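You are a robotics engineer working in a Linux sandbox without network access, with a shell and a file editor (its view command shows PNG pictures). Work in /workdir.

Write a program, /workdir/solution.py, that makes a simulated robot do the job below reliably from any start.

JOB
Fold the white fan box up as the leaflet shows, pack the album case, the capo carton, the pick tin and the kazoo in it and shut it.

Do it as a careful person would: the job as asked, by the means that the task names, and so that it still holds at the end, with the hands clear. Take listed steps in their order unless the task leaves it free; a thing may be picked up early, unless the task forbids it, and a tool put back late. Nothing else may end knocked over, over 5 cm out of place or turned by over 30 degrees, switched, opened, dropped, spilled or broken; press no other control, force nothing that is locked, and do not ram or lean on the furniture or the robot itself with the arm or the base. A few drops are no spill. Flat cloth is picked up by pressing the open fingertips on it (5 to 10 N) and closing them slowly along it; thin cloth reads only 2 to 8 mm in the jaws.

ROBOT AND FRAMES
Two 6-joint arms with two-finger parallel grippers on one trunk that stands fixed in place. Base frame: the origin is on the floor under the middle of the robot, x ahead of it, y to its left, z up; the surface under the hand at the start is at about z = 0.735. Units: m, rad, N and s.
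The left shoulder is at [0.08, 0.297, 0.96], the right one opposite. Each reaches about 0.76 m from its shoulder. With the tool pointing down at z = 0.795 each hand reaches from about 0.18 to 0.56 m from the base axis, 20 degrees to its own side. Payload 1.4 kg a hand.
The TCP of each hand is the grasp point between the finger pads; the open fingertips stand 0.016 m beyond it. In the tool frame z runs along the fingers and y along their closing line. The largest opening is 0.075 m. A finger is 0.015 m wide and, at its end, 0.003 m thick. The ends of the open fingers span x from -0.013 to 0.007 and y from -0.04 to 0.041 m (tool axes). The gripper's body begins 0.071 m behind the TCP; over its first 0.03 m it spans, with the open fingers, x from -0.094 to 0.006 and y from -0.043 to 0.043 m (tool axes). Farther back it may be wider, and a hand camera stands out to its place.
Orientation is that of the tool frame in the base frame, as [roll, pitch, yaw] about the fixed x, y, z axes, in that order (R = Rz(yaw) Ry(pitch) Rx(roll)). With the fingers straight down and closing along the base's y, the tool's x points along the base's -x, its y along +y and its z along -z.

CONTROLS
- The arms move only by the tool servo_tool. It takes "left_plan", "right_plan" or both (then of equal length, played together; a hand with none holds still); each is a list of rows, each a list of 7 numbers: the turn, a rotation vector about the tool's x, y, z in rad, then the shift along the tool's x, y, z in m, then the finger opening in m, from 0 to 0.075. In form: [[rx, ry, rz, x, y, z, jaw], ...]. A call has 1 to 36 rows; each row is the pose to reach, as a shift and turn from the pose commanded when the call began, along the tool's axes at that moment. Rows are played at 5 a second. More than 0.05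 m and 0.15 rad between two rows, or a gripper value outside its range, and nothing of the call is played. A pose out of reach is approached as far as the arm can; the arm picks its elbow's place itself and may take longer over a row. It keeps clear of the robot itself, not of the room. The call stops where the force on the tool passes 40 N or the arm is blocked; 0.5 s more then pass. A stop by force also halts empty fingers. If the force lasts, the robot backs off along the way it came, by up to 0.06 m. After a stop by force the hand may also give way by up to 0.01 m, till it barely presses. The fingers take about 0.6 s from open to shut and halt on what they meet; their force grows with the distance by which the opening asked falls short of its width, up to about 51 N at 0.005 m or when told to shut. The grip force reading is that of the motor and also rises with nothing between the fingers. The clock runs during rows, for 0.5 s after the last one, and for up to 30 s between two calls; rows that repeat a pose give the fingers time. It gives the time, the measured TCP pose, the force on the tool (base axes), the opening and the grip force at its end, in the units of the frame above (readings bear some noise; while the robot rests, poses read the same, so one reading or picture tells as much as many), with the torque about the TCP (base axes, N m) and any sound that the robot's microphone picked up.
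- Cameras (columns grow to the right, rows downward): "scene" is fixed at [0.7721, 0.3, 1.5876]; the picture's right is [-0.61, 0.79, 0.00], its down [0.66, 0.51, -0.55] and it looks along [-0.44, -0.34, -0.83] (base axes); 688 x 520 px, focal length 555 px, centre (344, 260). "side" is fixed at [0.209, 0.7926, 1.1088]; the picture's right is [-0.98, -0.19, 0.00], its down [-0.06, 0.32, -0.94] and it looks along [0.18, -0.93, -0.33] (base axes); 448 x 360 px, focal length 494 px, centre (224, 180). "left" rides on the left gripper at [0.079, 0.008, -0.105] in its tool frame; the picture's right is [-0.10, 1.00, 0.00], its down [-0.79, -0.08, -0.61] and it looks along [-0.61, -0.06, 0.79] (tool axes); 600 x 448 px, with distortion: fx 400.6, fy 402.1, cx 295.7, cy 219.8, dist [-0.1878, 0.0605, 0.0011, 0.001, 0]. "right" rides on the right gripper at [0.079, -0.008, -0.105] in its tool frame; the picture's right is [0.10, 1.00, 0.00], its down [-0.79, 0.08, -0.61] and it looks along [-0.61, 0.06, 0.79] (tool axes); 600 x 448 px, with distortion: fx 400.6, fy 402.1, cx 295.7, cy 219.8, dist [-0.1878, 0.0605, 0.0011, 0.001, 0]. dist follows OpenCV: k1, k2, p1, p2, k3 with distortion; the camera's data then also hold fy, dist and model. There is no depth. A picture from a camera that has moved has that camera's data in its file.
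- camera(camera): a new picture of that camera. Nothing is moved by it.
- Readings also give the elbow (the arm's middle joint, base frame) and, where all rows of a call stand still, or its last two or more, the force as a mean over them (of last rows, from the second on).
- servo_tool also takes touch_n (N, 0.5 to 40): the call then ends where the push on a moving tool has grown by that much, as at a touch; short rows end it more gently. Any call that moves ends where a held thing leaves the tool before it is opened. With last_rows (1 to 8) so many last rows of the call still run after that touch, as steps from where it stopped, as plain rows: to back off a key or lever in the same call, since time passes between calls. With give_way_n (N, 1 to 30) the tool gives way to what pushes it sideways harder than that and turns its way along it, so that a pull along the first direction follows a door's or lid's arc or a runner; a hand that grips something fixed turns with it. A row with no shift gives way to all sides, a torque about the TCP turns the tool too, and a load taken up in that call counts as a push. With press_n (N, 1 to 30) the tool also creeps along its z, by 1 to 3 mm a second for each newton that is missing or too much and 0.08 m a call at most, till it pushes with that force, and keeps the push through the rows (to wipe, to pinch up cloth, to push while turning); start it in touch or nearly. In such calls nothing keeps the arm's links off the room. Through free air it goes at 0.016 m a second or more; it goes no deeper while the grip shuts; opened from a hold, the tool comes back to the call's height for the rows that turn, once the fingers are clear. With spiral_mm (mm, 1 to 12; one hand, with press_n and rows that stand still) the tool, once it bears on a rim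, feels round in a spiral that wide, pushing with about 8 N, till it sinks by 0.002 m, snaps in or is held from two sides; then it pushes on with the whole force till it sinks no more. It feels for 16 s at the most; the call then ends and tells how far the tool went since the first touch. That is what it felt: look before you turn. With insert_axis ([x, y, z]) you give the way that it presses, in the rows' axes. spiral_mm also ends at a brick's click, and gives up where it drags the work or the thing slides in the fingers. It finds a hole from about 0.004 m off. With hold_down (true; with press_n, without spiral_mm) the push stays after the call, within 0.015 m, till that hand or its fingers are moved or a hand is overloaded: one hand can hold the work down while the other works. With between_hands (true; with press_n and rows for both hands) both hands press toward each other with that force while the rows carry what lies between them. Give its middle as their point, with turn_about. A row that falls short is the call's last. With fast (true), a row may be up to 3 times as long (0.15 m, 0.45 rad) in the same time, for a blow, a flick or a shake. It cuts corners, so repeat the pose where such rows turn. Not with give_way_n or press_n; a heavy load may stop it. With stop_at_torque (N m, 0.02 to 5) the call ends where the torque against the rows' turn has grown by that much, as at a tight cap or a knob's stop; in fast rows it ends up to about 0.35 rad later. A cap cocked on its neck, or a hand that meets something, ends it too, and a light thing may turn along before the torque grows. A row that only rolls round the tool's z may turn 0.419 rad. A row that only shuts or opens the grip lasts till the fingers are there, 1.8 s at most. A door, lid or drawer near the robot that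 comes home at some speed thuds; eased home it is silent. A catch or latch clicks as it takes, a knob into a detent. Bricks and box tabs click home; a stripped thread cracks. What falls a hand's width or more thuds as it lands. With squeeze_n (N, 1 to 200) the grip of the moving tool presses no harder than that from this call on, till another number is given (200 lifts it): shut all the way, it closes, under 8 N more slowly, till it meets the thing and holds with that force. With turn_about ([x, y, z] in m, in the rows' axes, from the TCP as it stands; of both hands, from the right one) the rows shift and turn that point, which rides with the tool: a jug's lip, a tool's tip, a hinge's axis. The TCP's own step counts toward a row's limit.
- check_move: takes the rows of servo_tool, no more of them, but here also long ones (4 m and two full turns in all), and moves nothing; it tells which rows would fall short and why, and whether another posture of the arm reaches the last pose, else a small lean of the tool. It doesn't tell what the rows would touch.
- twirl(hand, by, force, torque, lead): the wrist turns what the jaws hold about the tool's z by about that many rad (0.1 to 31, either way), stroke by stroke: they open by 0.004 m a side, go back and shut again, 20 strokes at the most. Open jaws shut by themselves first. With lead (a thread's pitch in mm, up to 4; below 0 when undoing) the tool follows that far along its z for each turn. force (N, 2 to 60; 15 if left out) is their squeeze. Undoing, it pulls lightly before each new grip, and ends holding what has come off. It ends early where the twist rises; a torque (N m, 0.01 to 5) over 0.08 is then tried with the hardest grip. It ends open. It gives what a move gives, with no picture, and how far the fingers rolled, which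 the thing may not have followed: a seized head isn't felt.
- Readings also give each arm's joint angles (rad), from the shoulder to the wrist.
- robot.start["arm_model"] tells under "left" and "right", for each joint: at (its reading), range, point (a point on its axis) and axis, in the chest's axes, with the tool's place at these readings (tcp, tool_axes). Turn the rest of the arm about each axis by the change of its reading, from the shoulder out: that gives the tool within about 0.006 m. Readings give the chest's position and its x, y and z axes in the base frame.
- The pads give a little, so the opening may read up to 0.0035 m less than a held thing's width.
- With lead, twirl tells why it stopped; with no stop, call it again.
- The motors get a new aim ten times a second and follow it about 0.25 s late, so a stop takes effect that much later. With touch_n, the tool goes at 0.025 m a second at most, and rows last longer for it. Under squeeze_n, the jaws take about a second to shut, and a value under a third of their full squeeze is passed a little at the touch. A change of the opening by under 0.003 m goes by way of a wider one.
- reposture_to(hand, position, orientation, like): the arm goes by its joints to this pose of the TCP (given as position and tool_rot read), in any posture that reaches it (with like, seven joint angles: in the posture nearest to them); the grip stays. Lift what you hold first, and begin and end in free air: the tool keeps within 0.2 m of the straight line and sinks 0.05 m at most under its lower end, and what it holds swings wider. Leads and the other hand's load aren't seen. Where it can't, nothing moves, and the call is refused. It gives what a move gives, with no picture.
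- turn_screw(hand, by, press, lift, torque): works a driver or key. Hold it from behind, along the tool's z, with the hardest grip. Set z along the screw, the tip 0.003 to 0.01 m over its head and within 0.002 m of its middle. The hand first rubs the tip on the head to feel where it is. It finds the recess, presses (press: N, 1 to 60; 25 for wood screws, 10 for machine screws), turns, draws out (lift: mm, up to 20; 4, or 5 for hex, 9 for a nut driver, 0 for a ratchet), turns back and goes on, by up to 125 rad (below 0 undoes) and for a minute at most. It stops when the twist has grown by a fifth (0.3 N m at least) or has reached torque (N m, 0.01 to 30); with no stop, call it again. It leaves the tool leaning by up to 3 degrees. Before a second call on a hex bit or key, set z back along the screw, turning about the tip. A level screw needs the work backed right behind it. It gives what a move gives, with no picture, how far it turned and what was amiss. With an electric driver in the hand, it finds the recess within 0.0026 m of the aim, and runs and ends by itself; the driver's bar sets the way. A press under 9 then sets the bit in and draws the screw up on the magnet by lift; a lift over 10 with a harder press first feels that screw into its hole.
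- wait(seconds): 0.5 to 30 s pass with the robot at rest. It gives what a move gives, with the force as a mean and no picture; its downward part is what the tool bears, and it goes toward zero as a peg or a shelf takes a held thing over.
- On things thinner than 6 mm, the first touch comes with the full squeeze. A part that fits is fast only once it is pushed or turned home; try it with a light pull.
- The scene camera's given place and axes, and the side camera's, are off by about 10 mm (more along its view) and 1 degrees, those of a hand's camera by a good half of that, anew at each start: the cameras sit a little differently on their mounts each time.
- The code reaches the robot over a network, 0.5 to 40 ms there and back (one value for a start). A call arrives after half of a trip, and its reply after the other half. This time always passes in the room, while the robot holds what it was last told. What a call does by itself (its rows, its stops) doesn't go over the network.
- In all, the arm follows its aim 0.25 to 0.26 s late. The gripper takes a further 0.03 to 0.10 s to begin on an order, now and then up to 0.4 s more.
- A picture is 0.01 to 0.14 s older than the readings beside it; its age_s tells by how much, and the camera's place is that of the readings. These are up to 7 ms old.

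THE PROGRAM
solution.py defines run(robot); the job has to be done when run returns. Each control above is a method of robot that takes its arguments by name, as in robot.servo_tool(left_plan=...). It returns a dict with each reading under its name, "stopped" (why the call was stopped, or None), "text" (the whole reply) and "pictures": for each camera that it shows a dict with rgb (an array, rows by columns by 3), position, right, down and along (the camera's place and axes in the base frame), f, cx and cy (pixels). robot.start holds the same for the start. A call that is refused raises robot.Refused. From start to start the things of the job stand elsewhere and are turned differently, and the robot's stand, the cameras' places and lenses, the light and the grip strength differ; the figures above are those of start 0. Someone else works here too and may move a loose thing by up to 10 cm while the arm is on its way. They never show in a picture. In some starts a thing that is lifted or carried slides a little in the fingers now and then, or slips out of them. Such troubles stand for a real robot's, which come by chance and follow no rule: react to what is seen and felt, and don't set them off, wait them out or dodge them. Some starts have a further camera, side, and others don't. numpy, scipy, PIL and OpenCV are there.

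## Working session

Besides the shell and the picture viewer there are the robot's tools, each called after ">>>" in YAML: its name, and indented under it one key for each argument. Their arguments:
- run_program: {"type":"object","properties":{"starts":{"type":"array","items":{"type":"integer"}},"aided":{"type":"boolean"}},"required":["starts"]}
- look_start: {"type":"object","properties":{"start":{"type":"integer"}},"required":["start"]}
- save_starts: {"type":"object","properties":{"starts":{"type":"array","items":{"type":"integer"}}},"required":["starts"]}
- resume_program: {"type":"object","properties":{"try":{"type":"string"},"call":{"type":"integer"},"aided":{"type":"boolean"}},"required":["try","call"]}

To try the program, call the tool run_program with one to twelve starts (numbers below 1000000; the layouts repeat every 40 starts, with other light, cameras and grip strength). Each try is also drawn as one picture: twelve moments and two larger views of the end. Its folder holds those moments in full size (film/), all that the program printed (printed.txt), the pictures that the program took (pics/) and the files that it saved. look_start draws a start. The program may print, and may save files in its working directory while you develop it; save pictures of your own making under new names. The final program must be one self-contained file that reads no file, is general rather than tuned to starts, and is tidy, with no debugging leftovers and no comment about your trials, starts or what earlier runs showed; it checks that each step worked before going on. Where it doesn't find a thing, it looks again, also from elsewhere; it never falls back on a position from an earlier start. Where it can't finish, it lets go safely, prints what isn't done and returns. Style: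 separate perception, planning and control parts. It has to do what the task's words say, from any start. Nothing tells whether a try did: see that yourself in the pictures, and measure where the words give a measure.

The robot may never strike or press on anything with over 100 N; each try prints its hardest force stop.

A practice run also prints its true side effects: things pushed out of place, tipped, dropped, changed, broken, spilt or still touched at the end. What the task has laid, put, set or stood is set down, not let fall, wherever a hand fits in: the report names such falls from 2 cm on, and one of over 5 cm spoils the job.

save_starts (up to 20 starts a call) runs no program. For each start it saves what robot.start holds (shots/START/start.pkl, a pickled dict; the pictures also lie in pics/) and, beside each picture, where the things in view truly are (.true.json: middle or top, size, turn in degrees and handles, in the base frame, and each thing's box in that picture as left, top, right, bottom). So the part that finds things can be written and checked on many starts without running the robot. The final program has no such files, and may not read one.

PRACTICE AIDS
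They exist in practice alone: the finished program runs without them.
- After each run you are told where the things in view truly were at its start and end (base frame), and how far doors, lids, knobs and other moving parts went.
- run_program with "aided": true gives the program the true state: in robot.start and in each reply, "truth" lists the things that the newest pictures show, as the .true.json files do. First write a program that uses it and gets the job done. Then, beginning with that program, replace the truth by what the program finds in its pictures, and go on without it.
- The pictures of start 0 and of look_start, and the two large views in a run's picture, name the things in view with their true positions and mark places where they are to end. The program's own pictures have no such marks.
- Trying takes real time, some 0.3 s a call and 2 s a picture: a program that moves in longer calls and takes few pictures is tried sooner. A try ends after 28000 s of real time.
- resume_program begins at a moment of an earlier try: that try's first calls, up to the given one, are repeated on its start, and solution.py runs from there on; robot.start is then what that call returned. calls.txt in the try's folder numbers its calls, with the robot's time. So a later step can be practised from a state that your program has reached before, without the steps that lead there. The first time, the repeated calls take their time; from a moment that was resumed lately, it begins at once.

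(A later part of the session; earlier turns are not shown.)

>>> run_program:
  starts: [12,35,15,26,28,38,8,16,17,18,20,21]
  aided: true

```text
start 12: the program ran to its end; ended at 840 s after 356 calls; force stops 1, the hardest at 40 N; side effects: none; picture: runs/102_start12/film.png
truly, at the start (base frame, m): white fan box middle [0.397, -0.303, 0.736], turned 154.0 degrees; album case middle [0.405, 0.09, 0.754], turned -93.0 degrees; white fan box inside top [0.397, -0.305, 0.738], turned 154.0 degrees; capo carton middle [0.481, 0.087, 0.755], turned -90.0 degrees; pick tin middle [0.327, 0.093, 0.753], turned -97.0 degrees; kazoo middle [0.551, 0.085, 0.756], turned -96.0 degrees; white fan box right side middle [0.291, -0.251, 0.736], turned to 0.0 degrees (shut 90.0, open 0.0); white fan box right front ear middle [0.339, -0.155, 0.736], turned to -0.0 degrees (shut 90.0, open 0.0); white fan box front wall middle [0.445, -0.206, 0.736], turned to -0.0 degrees (shut 90.0, open 0.0); white fan box right back ear middle [0.244, -0.348, 0.736], turned to 0.0 degrees (shut 90.0, open 0.0); white fan box wall top middle [0.458, -0.179, 0.736], turned to -0.0 degrees (shut 90.0, open 0.0); white fan box inner wall middle [0.471, -0.153, 0.736], turned to -0.0 degrees (shut 90.0, open 0.0); white fan box back wall middle [0.35, -0.401, 0.736], turned to -0.0 degrees (shut 90.0, open 0.0); white fan box left side middle [0.504, -0.355, 0.736], turned to -0.0 degrees (shut 90.0, open 0.0); white fan box left front ear middle [0.551, -0.259, 0.736], turned to -0.0 degrees (shut 90.0, open 0.0); white fan box right lid wing middle [0.207, -0.449, 0.736], turned to 0.0 degrees (shut 90.0, open 0.0)
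truly, at the end (base frame, m): white fan box middle [0.374, -0.201, 0.778], turned -177.0 degrees; album case middle [0.405, 0.09, 0.754], turned -93.0 degrees; white fan box inside top [0.374, -0.203, 0.778], turned -177.0 degrees; capo carton middle [0.481, 0.087, 0.755], turned -90.0 degrees; pick tin middle [0.327, 0.093, 0.753], turned -97.0 degrees; kazoo middle [0.551, 0.085, 0.756], turned -96.0 degrees; white fan box right lid wing middle [0.29, -0.409, 0.755], turned to 67.4 degrees (shut 90.0, open 0.0); white fan box lid middle [0.384, -0.4, 0.737], turned to -0.3 degrees (shut 90.0, open 0.0); white fan box right back ear middle [0.315, -0.288, 0.76], turned to 84.1 degrees (shut 90.0, open 0.0); white fan box lid flap middle [0.39, -0.499, 0.737], turned to 0.3 degrees (shut 90.0, open 0.0); white fan box back wall middle [0.379, -0.297, 0.737], turned to 30.7 degrees (shut 90.0, open 0.0); white fan box right side middle [0.283, -0.219, 0.801], turned to 88.7 degrees (shut 90.0, open 0.0); white fan box left back ear middle [0.441, -0.279, 0.761], turned to 89.3 degrees (shut 90.0, open 0.0); white fan box left lid wing middle [0.492, -0.398, 0.737], turned to 1.0 degrees (shut 90.0, open 0.0); white fan box left side middle [0.467, -0.209, 0.801], turned to 88.7 degrees (shut 90.0, open 0.0); white fan box right front ear middle [0.308, -0.15, 0.841], turned to 89.6 degrees (shut 90.0, open 0.0)
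truly, parts that move: white fan box right side turns from 90 (shut) to 0 (open) degrees: 0 at the start, 0 to 128 on the way, 88.7 at the end; white fan box right front ear turns from 90 (shut) to 0 (open) degrees: -0 at the start, -0 to 135.9 on the way, 89.6 at the end; white fan box front wall turns from 90 (shut) to 0 (open) degrees: -0 at the start, -0.5 to 90.7 on the way, 89.5 at the end; white fan box right back ear turns from 90 (shut) to 0 (open) degrees: 0 at the start, -0.5 to 145.5 on the way, 84.1 at the end; white fan box wall top turns from 90 (shut) to 0 (open) degrees: -0 at the start, -0.2 to 103.9 on the way, 81.2 at the end; white fan box inner wall turns from 90 (shut) to 0 (open) degrees: -0 at the start, -0 to 108.8 on the way, 97.9 at the end; white fan box back wall turns from 90 (shut) to 0 (open) degrees: -0 at the start, -0.9 to 82.9 on the way, 30.7 at the end; white fan box left side turns from 90 (shut) to 0 (open) degrees: -0 at the start, -0 to 131.1 on the way, 88.7 at the end

start 35: the program ran to its end; ended at 1391 s after 580 calls; force stops 0; side effects: fan box lid is still touched; fan box flap is still touched; picture: runs/102_start35/film.png
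truly, at the start (base frame, m): white fan box middle [0.555, -0.207, 0.736], turned 151.0 degrees; album case middle [0.509, 0.191, 0.754], turned -85.0 degrees; white fan box inside top [0.554, -0.208, 0.738], turned 151.0 degrees; capo carton middle [0.584, 0.199, 0.755], turned -82.0 degrees; pick tin middle [0.431, 0.181, 0.753], turned -88.0 degrees; kazoo middle [0.653, 0.208, 0.756], turned -87.0 degrees; white fan box right side middle [0.451, -0.15, 0.736], turned to 0.0 degrees (shut 90.0, open 0.0); goods board middle [0.542, 0.195, 0.739], turned -83.0 degrees; white fan box right back ear middle [0.4, -0.245, 0.736], turned to 0.0 degrees (shut 90.0, open 0.0); white fan box right front ear middle [0.503, -0.056, 0.736], turned to -0.0 degrees (shut 90.0, open 0.0); white fan box right lid wing middle [0.358, -0.344, 0.736], turned to 0.0 degrees (shut 90.0, open 0.0); white fan box back wall middle [0.503, -0.302, 0.736], turned to -0.0 degrees (shut 90.0, open 0.0); white fan box front wall middle [0.607, -0.112, 0.736], turned to -0.0 degrees (shut 90.0, open 0.0); white fan box wall top middle [0.621, -0.086, 0.736], turned to -0.0 degrees (shut 90.0, open 0.0); white fan box lid middle [0.454, -0.392, 0.736], turned to 0.0 degrees (shut 90.0, open 0.0); white fan box inner wall middle [0.635, -0.06, 0.736], turned to -0.0 degrees (shut 90.0, open 0.0)
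truly, at the end (base frame, m): white fan box middle [0.389, -0.019, 0.736], turned -168.0 degrees; album case middle [0.406, -0.054, 0.748], turned -74.0 degrees; white fan box inside top [0.389, -0.021, 0.738], turned -168.0 degrees; capo carton middle [0.363, 0.005, 0.749], turned 11.0 degrees; pick tin middle [0.358, -0.072, 0.747], turned -78.0 degrees; kazoo middle [0.448, -0.026, 0.75], turned -81.0 degrees; white fan box lid middle [0.395, -0.05, 0.848], turned to 40.2 degrees (shut 90.0, open 0.0); white fan box lid flap middle [0.385, 0.0, 0.883], turned to 137.2 degrees (shut 90.0, open 0.0); white fan box wall top middle [0.372, 0.058, 0.79], turned to 82.5 degrees (shut 90.0, open 0.0); white fan box inner wall middle [0.373, 0.054, 0.764], turned to 96.7 degrees (shut 90.0, open 0.0); white fan box back wall middle [0.406, -0.099, 0.763], turned to 90.5 degrees (shut 90.0, open 0.0); white fan box front wall middle [0.372, 0.061, 0.763], turned to 89.5 degrees (shut 90.0, open 0.0); white fan box left lid wing middle [0.475, -0.014, 0.837], turned to 92.9 degrees (shut 90.0, open 0.0); white fan box right lid wing middle [0.301, -0.052, 0.837], turned to 73.2 degrees (shut 90.0, open 0.0); white fan box left back ear middle [0.466, -0.083, 0.764], turned to 90.1 degrees (shut 90.0, open 0.0); white fan box right back ear middle [0.343, -0.109, 0.764], turned to 90.1 degrees (shut 90.0, open 0.0)
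truly, parts that move: white fan box right side turns from 90 (shut) to 0 (open) degrees: 0 at the start, 0 to 129.5 on the way, 88.8 at the end; white fan box right back ear turns from 90 (shut) to 0 (open) degrees: 0 at the start, -0.8 to 135.5 on the way, 90.1 at the end; white fan box right front ear turns from 90 (shut) to 0 (open) degrees: -0 at the start, -0.8 to 139.1 on the way, 89.9 at the end; white fan box right lid wing turns from 90 (shut) to 0 (open) degrees: 0 at the start, -0.1 to 130.8 on the way, 73.2 at the end; white fan box back wall turns from 90 (shut) to 0 (open) degrees: -0 at the start, -0.8 to 90.5 on the way, 90.5 at the end; white fan box front wall turns from 90 (shut) to 0 (open) degrees: -0 at the start, -0.1 to 90.5 on the way, 89.5 at the end; white fan box wall top turns from 90 (shut) to 0 (open) degrees: -0 at the start, -0.1 to 108.2 on the way, 82.5 at the end; white fan box lid turns from 90 (shut) to 0 (open) degrees: 0 at the start, -1.2 to 40.4 on the way, 40.2 at the end
EXC Unfinished("the step with the lid didn't succeed") ['step:75', 'insist:38']

start 15: the program ran to its end; ended at 1064 s after 430 calls; force stops 0; side effects: none; picture: runs/102_start15/film.png
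truly, at the start (base frame, m): white fan box middle [0.286, -0.248, 0.736], turned -178.0 degrees; album case middle [0.307, 0.141, 0.754], turned -90.0 degrees; white fan box inside top [0.286, -0.25, 0.738], turned -178.0 degrees; capo carton middle [0.383, 0.142, 0.755], turned -87.0 degrees; pick tin middle [0.229, 0.139, 0.753], turned -93.0 degrees; kazoo middle [0.453, 0.143, 0.756], turned -93.0 degrees; white fan box front wall middle [0.282, -0.14, 0.736], turned to -0.0 degrees (shut 90.0, open 0.0); white fan box wall top middle [0.281, -0.11, 0.736], turned to -0.0 degrees (shut 90.0, open 0.0); white fan box inner wall middle [0.28, -0.081, 0.736], turned to -0.0 degrees (shut 90.0, open 0.0); white fan box left front ear middle [0.4, -0.137, 0.736], turned to -0.0 degrees (shut 90.0, open 0.0); goods board middle [0.341, 0.141, 0.739], turned -89.0 degrees; white fan box right front ear middle [0.164, -0.145, 0.736], turned to -0.0 degrees (shut 90.0, open 0.0); white fan box left side middle [0.404, -0.244, 0.736], turned to 0.0 degrees (shut 90.0, open 0.0); white fan box right side middle [0.168, -0.252, 0.736], turned to 0.0 degrees (shut 90.0, open 0.0); white fan box back wall middle [0.29, -0.356, 0.736], turned to -0.0 degrees (shut 90.0, open 0.0); white fan box left back ear middle [0.408, -0.352, 0.736], turned to 0.0 degrees (shut 90.0, open 0.0)
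truly, at the end (base frame, m): white fan box middle [0.441, -0.158, 0.736], turned 168.0 degrees; album case middle [0.448, -0.202, 0.748], turned -101.0 degrees; white fan box inside top [0.441, -0.16, 0.738], turned 168.0 degrees; capo carton middle [0.416, -0.12, 0.749], turned -12.0 degrees; pick tin middle [0.394, -0.186, 0.747], turned -102.0 degrees; kazoo middle [0.507, -0.173, 0.75], turned -107.0 degrees; white fan box lid flap middle [0.388, -0.405, 0.868], turned to 66.6 degrees (shut 90.0, open 0.0); white fan box right lid wing middle [0.318, -0.319, 0.825], turned to 89.4 degrees (shut 90.0, open 0.0); white fan box lid middle [0.401, -0.345, 0.806], turned to -1.4 degrees (shut 90.0, open 0.0); white fan box left lid wing middle [0.486, -0.355, 0.825], turned to 95.3 degrees (shut 90.0, open 0.0); white fan box right back ear middle [0.363, -0.224, 0.764], turned to 84.6 degrees (shut 90.0, open 0.0); white fan box back wall middle [0.42, -0.26, 0.751], turned to 33.3 degrees (shut 90.0, open 0.0); white fan box left back ear middle [0.486, -0.251, 0.764], turned to 83.7 degrees (shut 90.0, open 0.0); white fan box right side middle [0.351, -0.139, 0.763], turned to 88.7 degrees (shut 90.0, open 0.0); goods board middle [0.341, 0.141, 0.739], turned -89.0 degrees; white fan box left side middle [0.531, -0.178, 0.763], turned to 88.7 degrees (shut 90.0, open 0.0)
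truly, parts that move: white fan box front wall turns from 90 (shut) to 0 (open) degrees: -0 at the start, -1 to 90.5 on the way, 89.5 at the end; white fan box wall top turns from 90 (shut) to 0 (open) degrees: -0 at the start, -0.1 to 106.1 on the way, 80.8 at the end; white fan box inner wall turns from 90 (shut) to 0 (open) degrees: -0 at the start, -0 to 107.8 on the way, 98.4 at the end; white fan box left front ear turns from 90 (shut) to 0 (open) degrees: -0 at the start, -0 to 140.2 on the way, 89.7 at the end; white fan box right front ear turns from 90 (shut) to 0 (open) degrees: -0 at the start, -0.1 to 136.3 on the way, 89.7 at the end; white fan box left side turns from 90 (shut) to 0 (open) degrees: 0 at the start, 0 to 132.9 on the way, 88.7 at the end; white fan box right side turns from 90 (shut) to 0 (open) degrees: 0 at the start, 0 to 130.2 on the way, 88.7 at the end; white fan box back wall turns from 90 (shut) to 0 (open) degrees: -0 at the start, -0.3 to 86.5 on the way, 33.3 at the end

start 26: the program ran to its end; ended at 1112 s after 465 calls; force stops 0; side effects: none; picture: runs/102_start26/film.png
truly, at the start (base frame, m): white fan box middle [0.32, -0.114, 0.736], turned 172.0 degrees; album case middle [0.306, 0.22, 0.754], turned -91.0 degrees; white fan box inside top [0.32, -0.116, 0.738], turned 172.0 degrees; capo carton middle [0.382, 0.22, 0.755], turned -88.0 degrees; pick tin middle [0.228, 0.22, 0.753], turned -94.0 degrees; kazoo middle [0.452, 0.22, 0.756], turned -94.0 degrees; white fan box right front ear middle [0.218, 0.008, 0.736], turned to -0.0 degrees (shut 90.0, open 0.0); white fan box right side middle [0.203, -0.098, 0.736], turned to 0.0 degrees (shut 90.0, open 0.0); white fan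 box front wall middle [0.335, -0.007, 0.736], turned to -0.0 degrees (shut 90.0, open 0.0); white fan box wall top middle [0.339, 0.023, 0.736], turned to -0.0 degrees (shut 90.0, open 0.0); white fan box inner wall middle [0.343, 0.052, 0.736], turned to -0.0 degrees (shut 90.0, open 0.0); white fan box right back ear middle [0.189, -0.205, 0.736], turned to 0.0 degrees (shut 90.0, open 0.0); white fan box back wall middle [0.305, -0.222, 0.736], turned to -0.0 degrees (shut 90.0, open 0.0); goods board middle [0.34, 0.22, 0.739], turned -90.0 degrees; white fan box left front ear middle [0.452, -0.024, 0.736], turned to -0.0 degrees (shut 90.0, open 0.0); white fan box left side middle [0.437, -0.13, 0.736], turned to 0.0 degrees (shut 90.0, open 0.0)
truly, at the end (base frame, m): white fan box middle [0.381, 0.046, 0.736], turned 176.0 degrees; album case middle [0.387, 0.009, 0.748], turned -92.0 degrees; white fan box inside top [0.381, 0.045, 0.738], turned 176.0 degrees; capo carton middle [0.359, 0.079, 0.749], turned -4.0 degrees; pick tin middle [0.331, 0.018, 0.747], turned 87.0 degrees; kazoo middle [0.432, 0.029, 0.75], turned -95.0 degrees; goods board middle [0.34, 0.221, 0.739], turned -90.0 degrees; white fan box wall top middle [0.387, 0.124, 0.789], turned to 94.0 degrees (shut 90.0, open 0.0); white fan box front wall middle [0.388, 0.128, 0.763], turned to 89.5 degrees (shut 90.0, open 0.0); white fan box lid flap middle [0.387, 0.116, 0.768], turned to 87.6 degrees (shut 90.0, open 0.0); white fan box inner wall middle [0.387, 0.121, 0.763], turned to 85.2 degrees (shut 90.0, open 0.0); white fan box right lid wing middle [0.295, 0.049, 0.77], turned to 91.0 degrees (shut 90.0, open 0.0); white fan box right side middle [0.29, 0.053, 0.763], turned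 to 89.8 degrees (shut 90.0, open 0.0); white fan box lid middle [0.381, 0.039, 0.79], turned to 92.0 degrees (shut 90.0, open 0.0); white fan box right back ear middle [0.313, -0.027, 0.763], turned to 89.5 degrees (shut 90.0, open 0.0); white fan box back wall middle [0.375, -0.036, 0.763], turned to 87.6 degrees (shut 90.0, open 0.0)
truly, parts that move: white fan box right front ear turns from 90 (shut) to 0 (open) degrees: -0 at the start, -1.2 to 132.7 on the way, 89.6 at the end; white fan box right side turns from 90 (shut) to 0 (open) degrees: 0 at the start, 0 to 130.3 on the way, 89.8 at the end; white fan box front wall turns from 90 (shut) to 0 (open) degrees: -0 at the start, -0.9 to 90.5 on the way, 89.5 at the end; white fan box wall top turns from 90 (shut) to 0 (open) degrees: -0 at the start, -0.1 to 107.3 on the way, 94 at the end; white fan box inner wall turns from 90 (shut) to 0 (open) degrees: -0 at the start, -0 to 98.6 on the way, 85.2 at the end; white fan box right back ear turns from 90 (shut) to 0 (open) degrees: 0 at the start, -0.2 to 149.6 on the way, 89.5 at the end; white fan box back wall turns from 90 (shut) to 0 (open) degrees: -0 at the start, -0.2 to 90.6 on the way, 87.6 at the end; white fan box left front ear turns from 90 (shut) to 0 (open) degrees: -0 at the start, -0 to 132.5 on the way, 89.6 at the end

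start 28: the program ran to its end; ended at 1071 s after 447 calls; force stops 0; side effects: none; picture: runs/102_start28/film.png
truly, at the start (base frame, m): white fan box middle [0.494, -0.272, 0.736], turned 157.0 degrees; album case middle [0.455, 0.081, 0.754], turned -86.0 degrees; white fan box inside top [0.493, -0.273, 0.738], turned 157.0 degrees; capo carton middle [0.53, 0.087, 0.755], turned -83.0 degrees; pick tin middle [0.377, 0.074, 0.753], turned -90.0 degrees; kazoo middle [0.6, 0.093, 0.756], turned -89.0 degrees; white fan box right side middle [0.385, -0.225, 0.736], turned to 0.0 degrees (shut 90.0, open 0.0); white fan box right back ear middle [0.343, -0.324, 0.736], turned to 0.0 degrees (shut 90.0, open 0.0); white fan box right front ear middle [0.428, -0.126, 0.736], turned to -0.0 degrees (shut 90.0, open 0.0); white fan box back wall middle [0.451, -0.371, 0.736], turned to -0.0 degrees (shut 90.0, open 0.0); white fan box right lid wing middle [0.31, -0.426, 0.736], turned to 0.0 degrees (shut 90.0, open 0.0); white fan box front wall middle [0.537, -0.172, 0.736], turned to -0.0 degrees (shut 90.0, open 0.0); white fan box wall top middle [0.549, -0.145, 0.736], turned to -0.0 degrees (shut 90.0, open 0.0); white fan box lid middle [0.41, -0.466, 0.736], turned to 0.0 degrees (shut 90.0, open 0.0); white fan box inner wall middle [0.56, -0.118, 0.736], turned to -0.0 degrees (shut 90.0, open 0.0); white fan box left side middle [0.602, -0.319, 0.736], turned to 0.0 degrees (shut 90.0, open 0.0)
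truly, at the end (base frame, m): white fan box middle [0.36, -0.108, 0.736], turned -177.0 degrees; album case middle [0.371, -0.146, 0.748], turned -87.0 degrees; white fan box inside top [0.36, -0.11, 0.738], turned -177.0 degrees; capo carton middle [0.334, -0.078, 0.749], turned 3.0 degrees; pick tin middle [0.315, -0.146, 0.747], turned -87.0 degrees; kazoo middle [0.416, -0.119, 0.75], turned -89.0 degrees; white fan box right back ear middle [0.302, -0.189, 0.763], turned to 89.8 degrees (shut 90.0, open 0.0); white fan box back wall middle [0.364, -0.189, 0.763], turned to 90.3 degrees (shut 90.0, open 0.0); white fan box left back ear middle [0.427, -0.183, 0.763], turned to 89.8 degrees (shut 90.0, open 0.0); white fan box lid middle [0.36, -0.113, 0.786], turned to 92.1 degrees (shut 90.0, open 0.0); white fan box right lid wing middle [0.273, -0.115, 0.766], turned to 88.0 degrees (shut 90.0, open 0.0); white fan box right side middle [0.269, -0.113, 0.763], turned to 89.5 degrees (shut 90.0, open 0.0); white fan box left lid wing middle [0.446, -0.106, 0.766], turned to 92.4 degrees (shut 90.0, open 0.0); white fan box left side middle [0.452, -0.103, 0.763], turned to 89.5 degrees (shut 90.0, open 0.0); white fan box wall top middle [0.356, -0.03, 0.79], turned to 81.2 degrees (shut 90.0, open 0.0); white fan box right front ear middle [0.294, -0.033, 0.763], turned to 89.6 degrees (shut 90.0, open 0.0)
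truly, parts that move: white fan box right side turns from 90 (shut) to 0 (open) degrees: 0 at the start, 0 to 129.5 on the way, 89.5 at the end; white fan box right back ear turns from 90 (shut) to 0 (open) degrees: 0 at the start, -0.9 to 147.7 on the way, 89.8 at the end; white fan box right front ear turns from 90 (shut) to 0 (open) degrees: -0 at the start, -0 to 141.6 on the way, 89.6 at the end; white fan box back wall turns from 90 (shut) to 0 (open) degrees: -0 at the start, -0.6 to 90.5 on the way, 90.3 at the end; white fan box right lid wing turns from 90 (shut) to 0 (open) degrees: 0 at the start, 0 to 143.2 on the way, 88 at the end; white fan box front wall turns from 90 (shut) to 0 (open) degrees: -0 at the start, -0.5 to 90.7 on the way, 89.5 at the end; white fan box wall top turns from 90 (shut) to 0 (open) degrees: -0 at the start, -0.2 to 99 on the way, 81.2 at the end; white fan box lid turns from 90 (shut) to 0 (open) degrees: 0 at the start, -0.6 to 92.1 on the way, 92.1 at the end

start 38: the program ran to its end; ended at 1188 s after 481 calls; force stops 2, the hardest at 41 N; side effects: none; picture: runs/102_start38/film.png
truly, at the start (base frame, m): white fan box middle [0.382, -0.326, 0.736], turned -174.0 degrees; album case middle [0.358, 0.068, 0.754], turned -85.0 degrees; white fan box inside top [0.382, -0.328, 0.738], turned -174.0 degrees; capo carton middle [0.434, 0.076, 0.755], turned -82.0 degrees; pick tin middle [0.281, 0.06, 0.753], turned -89.0 degrees; kazoo middle [0.503, 0.083, 0.756], turned -88.0 degrees; white fan box front wall middle [0.371, -0.219, 0.736], turned to -0.0 degrees (shut 90.0, open 0.0); white fan box wall top middle [0.368, -0.189, 0.736], turned to -0.0 degrees (shut 90.0, open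 0.0); white fan box inner wall middle [0.366, -0.16, 0.736], turned to -0.0 degrees (shut 90.0, open 0.0); white fan box right front ear middle [0.254, -0.231, 0.736], turned to -0.0 degrees (shut 90.0, open 0.0); white fan box right side middle [0.264, -0.338, 0.736], turned to 0.0 degrees (shut 90.0, open 0.0); white fan box left front ear middle [0.489, -0.208, 0.736], turned to -0.0 degrees (shut 90.0, open 0.0); white fan box left side middle [0.499, -0.315, 0.736], turned to 0.0 degrees (shut 90.0, open 0.0); white fan box back wall middle [0.392, -0.434, 0.736], turned to -0.0 degrees (shut 90.0, open 0.0); white fan box right back ear middle [0.275, -0.445, 0.736], turned to 0.0 degrees (shut 90.0, open 0.0); white fan box left back ear middle [0.51, -0.422, 0.736], turned to 0.0 degrees (shut 90.0, open 0.0)
truly, at the end (base frame, m): white fan box middle [0.383, -0.119, 0.736], turned -175.0 degrees; album case middle [0.392, -0.158, 0.748], turned -86.0 degrees; white fan box inside top [0.383, -0.121, 0.738], turned -175.0 degrees; capo carton middle [0.357, -0.091, 0.749], turned 7.0 degrees; pick tin middle [0.34, -0.161, 0.747], turned -85.0 degrees; kazoo middle [0.435, -0.129, 0.75], turned -83.0 degrees; white fan box right back ear middle [0.328, -0.203, 0.763], turned to 89.7 degrees (shut 90.0, open 0.0); white fan box back wall middle [0.391, -0.2, 0.763], turned to 90.1 degrees (shut 90.0, open 0.0); white fan box right lid wing middle [0.296, -0.13, 0.766], turned to 88.1 degrees (shut 90.0, open 0.0); white fan box right side middle [0.292, -0.128, 0.763], turned to 89.5 degrees (shut 90.0, open 0.0); white fan box left back ear middle [0.453, -0.191, 0.763], turned to 89.7 degrees (shut 90.0, open 0.0); white fan box lid middle [0.384,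 -0.124, 0.786], turned to 92.3 degrees (shut 90.0, open 0.0); white fan box left lid wing middle [0.469, -0.114, 0.766], turned to 93.6 degrees (shut 90.0, open 0.0); goods board middle [0.392, 0.071, 0.739], turned -84.0 degrees; white fan box right front ear middle [0.314, -0.047, 0.763], turned to 89.6 degrees (shut 90.0, open 0.0); white fan box left side middle [0.474, -0.111, 0.763], turned to 89.5 degrees (shut 90.0, open 0.0)
truly, parts that move: white fan box front wall turns from 90 (shut) to 0 (open) degrees: -0 at the start, -0.7 to 90.5 on the way, 89.5 at the end; white fan box wall top turns from 90 (shut) to 0 (open) degrees: -0 at the start, -0.1 to 108.2 on the way, 83.4 at the end; white fan box inner wall turns from 90 (shut) to 0 (open) degrees: -0 at the start, -0.1 to 98.5 on the way, 95.7 at the end; white fan box right front ear turns from 90 (shut) to 0 (open) degrees: -0 at the start, -1.2 to 142.2 on the way, 89.6 at the end; white fan box right side turns from 90 (shut) to 0 (open) degrees: 0 at the start, 0 to 131.1 on the way, 89.5 at the end; white fan box left front ear turns from 90 (shut) to 0 (open) degrees: -0 at the start, -0 to 149.7 on the way, 89.6 at the end; white fan box left side turns from 90 (shut) to 0 (open) degrees: 0 at the start, 0 to 130.8 on the way, 89.5 at the end; white fan box back wall turns from 90 (shut) to 0 (open) degrees: -0 at the start, -0.3 to 90.5 on the way, 90.1 at the end

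start 8: the program ran to its end; ended at 1080 s after 455 calls; force stops 1, the hardest at 44 N; side effects: none; picture: runs/102_start8/film.png
truly, at the start (base frame, m): white fan box middle [0.394, -0.214, 0.736], turned 145.0 degrees; album case middle [0.359, 0.086, 0.754], turned -85.0 degrees; white fan box inside top [0.393, -0.215, 0.738], turned 145.0 degrees; capo carton middle [0.435, 0.095, 0.755], turned -82.0 degrees; pick tin middle [0.282, 0.078, 0.753], turned -88.0 degrees; kazoo middle [0.504, 0.103, 0.756], turned -88.0 degrees; white fan box right side middle [0.297, -0.146, 0.736], turned to 0.0 degrees (shut 90.0, open 0.0); white fan box back wall middle [0.333, -0.303, 0.736], turned to -0.0 degrees (shut 90.0, open 0.0); white fan box right back ear middle [0.236, -0.235, 0.736], turned to 0.0 degrees (shut 90.0, open 0.0); white fan box front wall middle [0.456, -0.125, 0.736], turned to -0.0 degrees (shut 90.0, open 0.0); white fan box right front ear middle [0.359, -0.058, 0.736], turned to -0.0 degrees (shut 90.0, open 0.0); white fan box wall top middle [0.473, -0.1, 0.736], turned to -0.0 degrees (shut 90.0, open 0.0); white fan box left side middle [0.491, -0.281, 0.736], turned to -0.0 degrees (shut 90.0, open 0.0); white fan box left back ear middle [0.43, -0.369, 0.736], turned to 0.0 degrees (shut 90.0, open 0.0); white fan box lid middle [0.274, -0.387, 0.736], turned to 0.0 degrees (shut 90.0, open 0.0); white fan box inner wall middle [0.49, -0.076, 0.736], turned to -0.0 degrees (shut 90.0, open 0.0)
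truly, at the end (base frame, m): white fan box middle [0.373, -0.184, 0.736], turned 177.0 degrees; album case middle [0.382, -0.222, 0.748], turned -89.0 degrees; white fan box inside top [0.373, -0.186, 0.738], turned 177.0 degrees; capo carton middle [0.352, -0.156, 0.749], turned -3.0 degrees; pick tin middle [0.331, -0.219, 0.747], turned -94.0 degrees; kazoo middle [0.43, -0.203, 0.75], turned -93.0 degrees; white fan box right back ear middle [0.307, -0.26, 0.763], turned to 89.5 degrees (shut 90.0, open 0.0); white fan box back wall middle [0.369, -0.267, 0.763], turned to 87.6 degrees (shut 90.0, open 0.0); white fan box lid middle [0.372, -0.191, 0.789], turned to 92.7 degrees (shut 90.0, open 0.0); white fan box right lid wing middle [0.285, -0.184, 0.769], turned to 88.0 degrees (shut 90.0, open 0.0); white fan box left back ear middle [0.431, -0.265, 0.763], turned to 89.5 degrees (shut 90.0, open 0.0); white fan box right side middle [0.281, -0.18, 0.763], turned to 89.5 degrees (shut 90.0, open 0.0); white fan box left lid wing middle [0.458, -0.192, 0.769], turned to 94.3 degrees (shut 90.0, open 0.0); white fan box left side middle [0.464, -0.188, 0.763], turned to 89.5 degrees (shut 90.0, open 0.0); white fan box wall top middle [0.376, -0.106, 0.79], turned to 81.3 degrees (shut 90.0, open 0.0); white fan box right front ear middle [0.314, -0.103, 0.763], turned to 89.6 degrees (shut 90.0, open 0.0)
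truly, parts that move: white fan box right side turns from 90 (shut) to 0 (open) degrees: 0 at the start, 0 to 128.7 on the way, 89.5 at the end; white fan box back wall turns from 90 (shut) to 0 (open) degrees: -0 at the start, -0.6 to 90.5 on the way, 87.6 at the end; white fan box right back ear turns from 90 (shut) to 0 (open) degrees: 0 at the start, -0.2 to 146.2 on the way, 89.5 at the end; white fan box front wall turns from 90 (shut) to 0 (open) degrees: -0 at the start, -1.4 to 90.5 on the way, 89.5 at the end; white fan box right front ear turns from 90 (shut) to 0 (open) degrees: -0 at the start, -0.2 to 136.5 on the way, 89.6 at the end; white fan box wall top turns from 90 (shut) to 0 (open) degrees: -0 at the start, -0.1 to 108.8 on the way, 81.3 at the end; white fan box left side turns from 90 (shut) to 0 (open) degrees: -0 at the start, -0 to 131 on the way, 89.5 at the end; white fan box left back ear turns from 90 (shut) to 0 (open) degrees: 0 at the start, -0.1 to 147.9 on the way, 89.5 at the end

start 16: the program ran to its end; ended at 1200 s after 514 calls; force stops 4, the hardest at 42 N; side effects: fan box roll is still touched; fan box lid is still touched; picture: runs/102_start16/film.png
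truly, at the start (base frame, m): white fan box middle [0.382, -0.21, 0.736], turned -179.0 degrees; album case middle [0.355, 0.106, 0.754], turned -92.0 degrees; white fan box inside top [0.382, -0.212, 0.738], turned -179.0 degrees; capo carton middle [0.431, 0.106, 0.755], turned -89.0 degrees; pick tin middle [0.277, 0.107, 0.753], turned -95.0 degrees; kazoo middle [0.501, 0.105, 0.756], turned -94.0 degrees; white fan box right front ear middle [0.263, -0.104, 0.736], turned to -0.0 degrees (shut 90.0, open 0.0); white fan box front wall middle [0.381, -0.102, 0.736], turned to -0.0 degrees (shut 90.0, open 0.0); white fan box wall top middle [0.38, -0.072, 0.736], turned to -0.0 degrees (shut 90.0, open 0.0); white fan box inner wall middle [0.38, -0.042, 0.736], turned to -0.0 degrees (shut 90.0, open 0.0); white fan box right side middle [0.264, -0.211, 0.736], turned to 0.0 degrees (shut 90.0, open 0.0); goods board middle [0.389, 0.106, 0.739], turned -90.0 degrees; white fan box left front ear middle [0.499, -0.101, 0.736], turned to -0.0 degrees (shut 90.0, open 0.0); white fan box left side middle [0.5, -0.208, 0.736], turned to 0.0 degrees (shut 90.0, open 0.0); white fan box right back ear middle [0.265, -0.319, 0.736], turned to 0.0 degrees (shut 90.0, open 0.0); white fan box back wall middle [0.383, -0.318, 0.736], turned to -0.0 degrees (shut 90.0, open 0.0)
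truly, at the end (base frame, m): white fan box middle [0.425, -0.14, 0.736], turned -166.0 degrees; album case middle [0.459, -0.155, 0.748], turned -71.0 degrees; white fan box inside top [0.426, -0.142, 0.738], turned -166.0 degrees; capo carton middle [0.393, -0.116, 0.749], turned 22.0 degrees; pick tin middle [0.397, -0.177, 0.747], turned -73.0 degrees; kazoo middle [0.503, -0.128, 0.748], turned -78.0 degrees; white fan box wall top middle [0.407, -0.065, 0.79], turned to 85.8 degrees (shut 90.0, open 0.0); white fan box lid middle [0.441, -0.202, 0.848], turned to 59.4 degrees (shut 90.0, open 0.0); white fan box front wall middle [0.406, -0.061, 0.763], turned to 90.5 degrees (shut 90.0, open 0.0); white fan box inner wall middle [0.408, -0.068, 0.764], turned to 93.4 degrees (shut 90.0, open 0.0); white fan box lid flap middle [0.426, -0.141, 0.909], turned to 66.8 degrees (shut 90.0, open 0.0); white fan box left front ear middle [0.468, -0.05, 0.763], turned to 90.8 degrees (shut 90.0, open 0.0); white fan box right front ear middle [0.346, -0.08, 0.763], turned to 90.9 degrees (shut 90.0, open 0.0); white fan box left lid wing middle [0.519, -0.163, 0.84], turned to 93.4 degrees (shut 90.0, open 0.0); white fan box right lid wing middle [0.351, -0.204, 0.84], turned to 89.1 degrees (shut 90.0, open 0.0); white fan box back wall middle [0.448, -0.231, 0.76], turned to 63.5 degrees (shut 90.0, open 0.0)
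truly, parts that move: white fan box right front ear turns from 90 (shut) to 0 (open) degrees: -0 at the start, -0 to 136.9 on the way, 90.9 at the end; white fan box front wall turns from 90 (shut) to 0 (open) degrees: -0 at the start, -1 to 90.6 on the way, 90.5 at the end; white fan box wall top turns from 90 (shut) to 0 (open) degrees: -0 at the start, -0.2 to 107.5 on the way, 85.8 at the end; white fan box inner wall turns from 90 (shut) to 0 (open) degrees: -0 at the start, -0.1 to 107.6 on the way, 93.4 at the end; white fan box right side turns from 90 (shut) to 0 (open) degrees: 0 at the start, 0 to 128.2 on the way, 89 at the end; white fan box left front ear turns from 90 (shut) to 0 (open) degrees: -0 at the start, -0.1 to 144.1 on the way, 90.8 at the end; white fan box left side turns from 90 (shut) to 0 (open) degrees: 0 at the start, 0 to 131.8 on the way, 89 at the end; white fan box right back ear turns from 90 (shut) to 0 (open) degrees: 0 at the start, -0.5 to 150.6 on the way, 88.9 at the end
EXC Unfinished("the step with the lid didn't succeed") ['step:75', 'insist:38']

start 17: the program ran to its end; ended at 1070 s after 449 calls; force stops 0; side effects: none; picture: runs/102_start17/film.png
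truly, at the start (base frame, m): white fan box middle [0.53, -0.114, 0.736], turned 158.0 degrees; album case middle [0.456, 0.22, 0.754], turned -91.0 degrees; white fan box inside top [0.529, -0.116, 0.738], turned 158.0 degrees; capo carton middle [0.532, 0.22, 0.755], turned -88.0 degrees; pick tin middle [0.378, 0.22, 0.753], turned -95.0 degrees; kazoo middle [0.602, 0.22, 0.756], turned -94.0 degrees; white fan box right back ear middle [0.38, -0.169, 0.736], turned to 0.0 degrees (shut 90.0, open 0.0); white fan box right side middle [0.42, -0.069, 0.736], turned to 0.0 degrees (shut 90.0, open 0.0); goods board middle [0.49, 0.22, 0.739], turned -90.0 degrees; white fan box right lid wing middle [0.349, -0.272, 0.736], turned to 0.0 degrees (shut 90.0, open 0.0); white fan box right front ear middle [0.461, 0.03, 0.736], turned to -0.0 degrees (shut 90.0, open 0.0); white fan box back wall middle [0.488, -0.214, 0.736], turned to -0.0 degrees (shut 90.0, open 0.0); white fan box lid middle [0.449, -0.31, 0.736], turned to 0.0 degrees (shut 90.0, open 0.0); white fan box front wall middle [0.571, -0.014, 0.736], turned to -0.0 degrees (shut 90.0, open 0.0); white fan box wall top middle [0.582, 0.014, 0.736], turned to -0.0 degrees (shut 90.0, open 0.0); white fan box inner wall middle [0.593, 0.041, 0.736], turned to -0.0 degrees (shut 90.0, open 0.0)
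truly, at the end (base frame, m): white fan box middle [0.407, -0.088, 0.736], turned 180.0 degrees; album case middle [0.419, -0.126, 0.748], turned -87.0 degrees; white fan box inside top [0.407, -0.09, 0.738], turned 180.0 degrees; capo carton middle [0.393, -0.058, 0.749], turned -1.0 degrees; pick tin middle [0.36, -0.118, 0.747], turned -89.0 degrees; kazoo middle [0.463, -0.106, 0.75], turned -91.0 degrees; white fan box right back ear middle [0.345, -0.167, 0.763], turned to 89.8 degrees (shut 90.0, open 0.0); white fan box back wall middle [0.407, -0.17, 0.763], turned to 90.3 degrees (shut 90.0, open 0.0); goods board middle [0.49, 0.22, 0.739], turned -90.0 degrees; white fan box right lid wing middle [0.32, -0.09, 0.766], turned to 88.0 degrees (shut 90.0, open 0.0); white fan box left back ear middle [0.47, -0.167, 0.763], turned to 89.8 degrees (shut 90.0, open 0.0); white fan box right side middle [0.316, -0.088, 0.763], turned to 89.5 degrees (shut 90.0, open 0.0); white fan box lid middle [0.407, -0.093, 0.786], turned to 92.2 degrees (shut 90.0, open 0.0); white fan box left lid wing middle [0.494, -0.091, 0.766], turned to 91.7 degrees (shut 90.0, open 0.0)
truly, parts that move: white fan box right back ear turns from 90 (shut) to 0 (open) degrees: 0 at the start, -0.8 to 145.1 on the way, 89.8 at the end; white fan box right side turns from 90 (shut) to 0 (open) degrees: 0 at the start, 0 to 130 on the way, 89.5 at the end; white fan box right lid wing turns from 90 (shut) to 0 (open) degrees: 0 at the start, 0 to 141.1 on the way, 88 at the end; white fan box right front ear turns from 90 (shut) to 0 (open) degrees: -0 at the start, -0.5 to 139.8 on the way, 89.6 at the end; white fan box back wall turns from 90 (shut) to 0 (open) degrees: -0 at the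 start, -2.2 to 90.5 on the way, 90.3 at the end; white fan box lid turns from 90 (shut) to 0 (open) degrees: 0 at the start, -0.8 to 92.2 on the way, 92.2 at the end; white fan box front wall turns from 90 (shut) to 0 (open) degrees: -0 at the start, -0.1 to 90.5 on the way, 89.5 at the end; white fan box wall top turns from 90 (shut) to 0 (open) degrees: -0 at the start, -0.2 to 107.6 on the way, 81.2 at the end

start 18: the program ran to its end; ended at 762 s after 320 calls; force stops 0; side effects: none; picture: runs/102_start18/film.png
truly, at the start (base frame, m): white fan box middle [0.465, -0.143, 0.736], turned 151.0 degrees; album case middle [0.405, 0.27, 0.754], turned -89.0 degrees; white fan box inside top [0.464, -0.144, 0.738], turned 151.0 degrees; capo carton middle [0.48, 0.273, 0.755], turned -86.0 degrees; pick tin middle [0.327, 0.268, 0.753], turned -92.0 degrees; kazoo middle [0.55, 0.275, 0.756], turned -92.0 degrees; goods board middle [0.439, 0.271, 0.739], turned -88.0 degrees; white fan box right side middle [0.362, -0.086, 0.736], turned to 0.0 degrees (shut 90.0, open 0.0); white fan box right back ear middle [0.31, -0.18, 0.736], turned to 0.0 degrees (shut 90.0, open 0.0); white fan box right front ear middle [0.414, 0.008, 0.736], turned to -0.0 degrees (shut 90.0, open 0.0); white fan box right lid wing middle [0.267, -0.279, 0.736], turned to 0.0 degrees (shut 90.0, open 0.0); white fan box back wall middle [0.413, -0.238, 0.736], turned to -0.0 degrees (shut 90.0, open 0.0); white fan box front wall middle [0.517, -0.048, 0.736], turned to -0.0 degrees (shut 90.0, open 0.0); white fan box wall top middle [0.532, -0.022, 0.736], turned to -0.0 degrees (shut 90.0, open 0.0); white fan box inner wall middle [0.546, 0.004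, 0.736], turned to -0.0 degrees (shut 90.0, open 0.0); white fan box lid middle [0.363, -0.328, 0.736], turned to 0.0 degrees (shut 90.0, open 0.0)
truly, at the end (base frame, m): white fan box middle [0.493, -0.116, 0.78], turned 163.0 degrees; album case middle [0.405, 0.27, 0.754], turned -89.0 degrees; white fan box inside top [0.493, -0.118, 0.78], turned 163.0 degrees; capo carton middle [0.48, 0.273, 0.755], turned -86.0 degrees; pick tin middle [0.327, 0.268, 0.753], turned -92.0 degrees; kazoo middle [0.55, 0.275, 0.756], turned -92.0 degrees; white fan box right lid wing middle [0.346, -0.281, 0.757], turned to 78.0 degrees (shut 90.0, open 0.0); white fan box lid middle [0.434, -0.305, 0.737], turned to -0.2 degrees (shut 90.0, open 0.0); white fan box right back ear middle [0.408, -0.177, 0.759], turned to 83.5 degrees (shut 90.0, open 0.0); white fan box lid flap middle [0.404, -0.399, 0.737], turned to 0.6 degrees (shut 90.0, open 0.0); white fan box back wall middle [0.465, -0.207, 0.737], turned to 32.5 degrees (shut 90.0, open 0.0); white fan box right side middle [0.401, -0.102, 0.803], turned to 88.7 degrees (shut 90.0, open 0.0); white fan box left back ear middle [0.528, -0.214, 0.76], turned to 84.9 degrees (shut 90.0, open 0.0); white fan box left lid wing middle [0.535, -0.341, 0.737], turned to 0.7 degrees (shut 90.0, open 0.0); white fan box right front ear middle [0.449, -0.048, 0.845], turned to 89.6 degrees (shut 90.0, open 0.0); white fan box left side middle [0.577, -0.157, 0.803], turned to 88.7 degrees (shut 90.0, open 0.0)
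truly, parts that move: white fan box right side turns from 90 (shut) to 0 (open) degrees: 0 at the start, 0 to 129.2 on the way, 88.7 at the end; white fan box right back ear turns from 90 (shut) to 0 (open) degrees: 0 at the start, -1.1 to 141.1 on the way, 83.5 at the end; white fan box right front ear turns from 90 (shut) to 0 (open) degrees: -0 at the start, -0 to 135.4 on the way, 89.6 at the end; white fan box right lid wing turns from 90 (shut) to 0 (open) degrees: 0 at the start, 0 to 118.2 on the way, 78 at the end; white fan box back wall turns from 90 (shut) to 0 (open) degrees: -0 at the start, -2.4 to 89.7 on the way, 32.5 at the end; white fan box front wall turns from 90 (shut) to 0 (open) degrees: -0 at the start, -0.8 to 90.3 on the way, 89.5 at the end; white fan box wall top turns from 90 (shut) to 0 (open) degrees: -0 at the start, -0.2 to 108.8 on the way, 80.7 at the end; white fan box inner wall turns from 90 (shut) to 0 (open) degrees: -0 at the start, -0 to 109.2 on the way, 98.5 at the end

start 20: the program ran to its end; ended at 1032 s after 432 calls; force stops 0; side effects: none; picture: runs/102_start20/film.png
truly, at the start (base frame, m): white fan box middle [0.436, -0.204, 0.736], turned -168.0 degrees; album case middle [0.357, 0.149, 0.754], turned -83.0 degrees; white fan box inside top [0.436, -0.206, 0.738], turned -168.0 degrees; capo carton middle [0.432, 0.159, 0.755], turned -80.0 degrees; pick tin middle [0.28, 0.138, 0.753], turned -87.0 degrees; kazoo middle [0.502, 0.169, 0.756], turned -86.0 degrees; white fan box right side middle [0.32, -0.229, 0.736], turned to 0.0 degrees (shut 90.0, open 0.0); white fan box right front ear middle [0.298, -0.123, 0.736], turned to -0.0 degrees (shut 90.0, open 0.0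); white fan box front wall middle [0.413, -0.098, 0.736], turned to -0.0 degrees (shut 90.0, open 0.0); white fan box wall top middle [0.407, -0.069, 0.736], turned to -0.0 degrees (shut 90.0, open 0.0); white fan box right back ear middle [0.343, -0.334, 0.736], turned to 0.0 degrees (shut 90.0, open 0.0); white fan box inner wall middle [0.401, -0.04, 0.736], turned to -0.0 degrees (shut 90.0, open 0.0); white fan box back wall middle [0.458, -0.31, 0.736], turned to -0.0 degrees (shut 90.0, open 0.0); white fan box left side middle [0.551, -0.18, 0.736], turned to 0.0 degrees (shut 90.0, open 0.0); white fan box left front ear middle [0.529, -0.075, 0.736], turned to -0.0 degrees (shut 90.0, open 0.0); white fan box left back ear middle [0.574, -0.285, 0.736], turned to 0.0 degrees (shut 90.0, open 0.0)
truly, at the end (base frame, m): white fan box middle [0.377, -0.039, 0.736], turned 178.0 degrees; album case middle [0.395, -0.075, 0.748], turned -106.0 degrees; white fan box inside top [0.377, -0.041, 0.738], turned 178.0 degrees; capo carton middle [0.354, -0.005, 0.749], turned -1.0 degrees; pick tin middle [0.332, -0.069, 0.747], turned -92.0 degrees; kazoo middle [0.444, -0.041, 0.748], turned -89.0 degrees; white fan box right back ear middle [0.312, -0.116, 0.763], turned to 89.5 degrees (shut 90.0, open 0.0); white fan box back wall middle [0.375, -0.122, 0.763], turned to 87.6 degrees (shut 90.0, open 0.0); goods board middle [0.391, 0.153, 0.739], turned -82.0 degrees; white fan box left back ear middle [0.437, -0.12, 0.763], turned to 89.5 degrees (shut 90.0, open 0.0); white fan box lid middle [0.377, -0.046, 0.789], turned to 92.7 degrees (shut 90.0, open 0.0); white fan box right lid wing middle [0.29, -0.04, 0.768], turned to 88.2 degrees (shut 90.0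, open 0.0); white fan box right side middle [0.286, -0.036, 0.763], turned to 89.5 degrees (shut 90.0, open 0.0); white fan box right front ear middle [0.318, 0.041, 0.763], turned to 89.6 degrees (shut 90.0, open 0.0); white fan box wall top middle [0.38, 0.039, 0.79], turned to 82.1 degrees (shut 90.0, open 0.0); white fan box front wall middle [0.38, 0.043, 0.763], turned to 89.5 degrees (shut 90.0, open 0.0)
truly, parts that move: white fan box right side turns from 90 (shut) to 0 (open) degrees: 0 at the start, 0 to 129.6 on the way, 89.5 at the end; white fan box right front ear turns from 90 (shut) to 0 (open) degrees: -0 at the start, -0.9 to 136.5 on the way, 89.6 at the end; white fan box front wall turns from 90 (shut) to 0 (open) degrees: -0 at the start, -0.6 to 90.5 on the way, 89.5 at the end; white fan box wall top turns from 90 (shut) to 0 (open) degrees: -0 at the start, -0.1 to 106.8 on the way, 82.1 at the end; white fan box right back ear turns from 90 (shut) to 0 (open) degrees: 0 at the start, -0.5 to 153 on the way, 89.5 at the end; white fan box inner wall turns from 90 (shut) to 0 (open) degrees: -0 at the start, -0 to 98.1 on the way, 97.1 at the end; white fan box back wall turns from 90 (shut) to 0 (open) degrees: -0 at the start, -0.2 to 90.5 on the way, 87.6 at the end; white fan box left side turns from 90 (shut) to 0 (open) degrees: 0 at the start, 0 to 137.1 on the way, 89.5 at the end

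start 21: the program ran to its end; ended at 488 s after 191 calls; force stops 0; side effects: none; picture: runs/102_start21/film.png
truly, at the start (base frame, m): white fan box middle [0.341, -0.051, 0.736], turned 176.0 degrees; album case middle [0.356, 0.273, 0.754], turned -93.0 degrees; white fan box inside top [0.341, -0.053, 0.738], turned 176.0 degrees; capo carton middle [0.431, 0.27, 0.755], turned -90.0 degrees; pick tin middle [0.278, 0.275, 0.753], turned -96.0 degrees; kazoo middle [0.501, 0.268, 0.756], turned -96.0 degrees; white fan box right side middle [0.223, -0.044, 0.736], turned to 0.0 degrees (shut 90.0, open 0.0); white fan box right front ear middle [0.23, 0.064, 0.736], turned to -0.0 degrees (shut 90.0, open 0.0); goods board middle [0.39, 0.271, 0.739], turned -92.0 degrees; white fan box front wall middle [0.348, 0.057, 0.736], turned to -0.0 degrees (shut 90.0, open 0.0); white fan box wall top middle [0.35, 0.087, 0.736], turned to -0.0 degrees (shut 90.0, open 0.0); white fan box inner wall middle [0.352, 0.116, 0.736], turned to -0.0 degrees (shut 90.0, open 0.0); white fan box right back ear middle [0.217, -0.151, 0.736], turned to 0.0 degrees (shut 90.0, open 0.0); white fan box back wall middle [0.335, -0.159, 0.736], turned to -0.0 degrees (shut 90.0, open 0.0); white fan box left side middle [0.459, -0.058, 0.736], turned to 0.0 degrees (shut 90.0, open 0.0); white fan box left front ear middle [0.466, 0.049, 0.736], turned to -0.0 degrees (shut 90.0, open 0.0)
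truly, at the end (base frame, m): white fan box middle [0.433, -0.119, 0.736], turned 165.0 degrees; album case middle [0.356, 0.273, 0.754], turned -93.0 degrees; white fan box inside top [0.433, -0.12, 0.738], turned 165.0 degrees; capo carton middle [0.431, 0.27, 0.755], turned -90.0 degrees; pick tin middle [0.278, 0.275, 0.753], turned -96.0 degrees; kazoo middle [0.501, 0.268, 0.756], turned -96.0 degrees; white fan box right side middle [0.337, -0.093, 0.762], turned to 72.0 degrees (shut 90.0, open 0.0); white fan box inner wall middle [0.476, 0.043, 0.739], turned to 1.2 degrees (shut 90.0, open 0.0); white fan box right back ear middle [0.344, -0.177, 0.771], turned to 88.5 degrees (shut 90.0, open 0.0); white fan box wall top middle [0.469, 0.015, 0.737], turned to 1.1 degrees (shut 90.0, open 0.0); white fan box front wall middle [0.461, -0.014, 0.737], turned to 0.8 degrees (shut 90.0, open 0.0); white fan box left front ear middle [0.521, -0.057, 0.769], turned to 82.3 degrees (shut 90.0, open 0.0); white fan box right front ear middle [0.385, -0.013, 0.77], turned to 66.6 degrees (shut 90.0, open 0.0); white fan box back wall middle [0.405, -0.223, 0.737], turned to 0.1 degrees (shut 90.0, open 0.0); white fan box right lid wing middle [0.274, -0.298, 0.737], turned to 0.4 degrees (shut 90.0, open 0.0); white fan box left back ear middle [0.479, -0.214, 0.769], turned to 85.7 degrees (shut 90.0, open 0.0)
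truly, parts that move: white fan box right side turns from 90 (shut) to 0 (open) degrees: 0 at the start, 0 to 127.5 on the way, 72 at the end; white fan box right front ear turns from 90 (shut) to 0 (open) degrees: -0 at the start, -0.1 to 114.9 on the way, 66.6 at the end; white fan box front wall turns from 90 (shut) to 0 (open) degrees: -0 at the start, -1.3 to 1.3 on the way, 0.8 at the end; white fan box wall top turns from 90 (shut) to 0 (open) degrees: -0 at the start, -0.2 to 1.1 on the way, 1.1 at the end; white fan box inner wall turns from 90 (shut) to 0 (open) degrees: -0 at the start, -0.1 to 1.2 on the way, 1.2 at the end; white fan box right back ear turns from 90 (shut) to 0 (open) degrees: 0 at the start, 0 to 152.3 on the way, 88.5 at the end; white fan box back wall turns from 90 (shut) to 0 (open) degrees: -0 at the start, -0.2 to 3.4 on the way, 0.1 at the end; white fan box left side turns from 90 (shut) to 0 (open) degrees: 0 at the start, 0 to 131.1 on the way, 77 at the end
```

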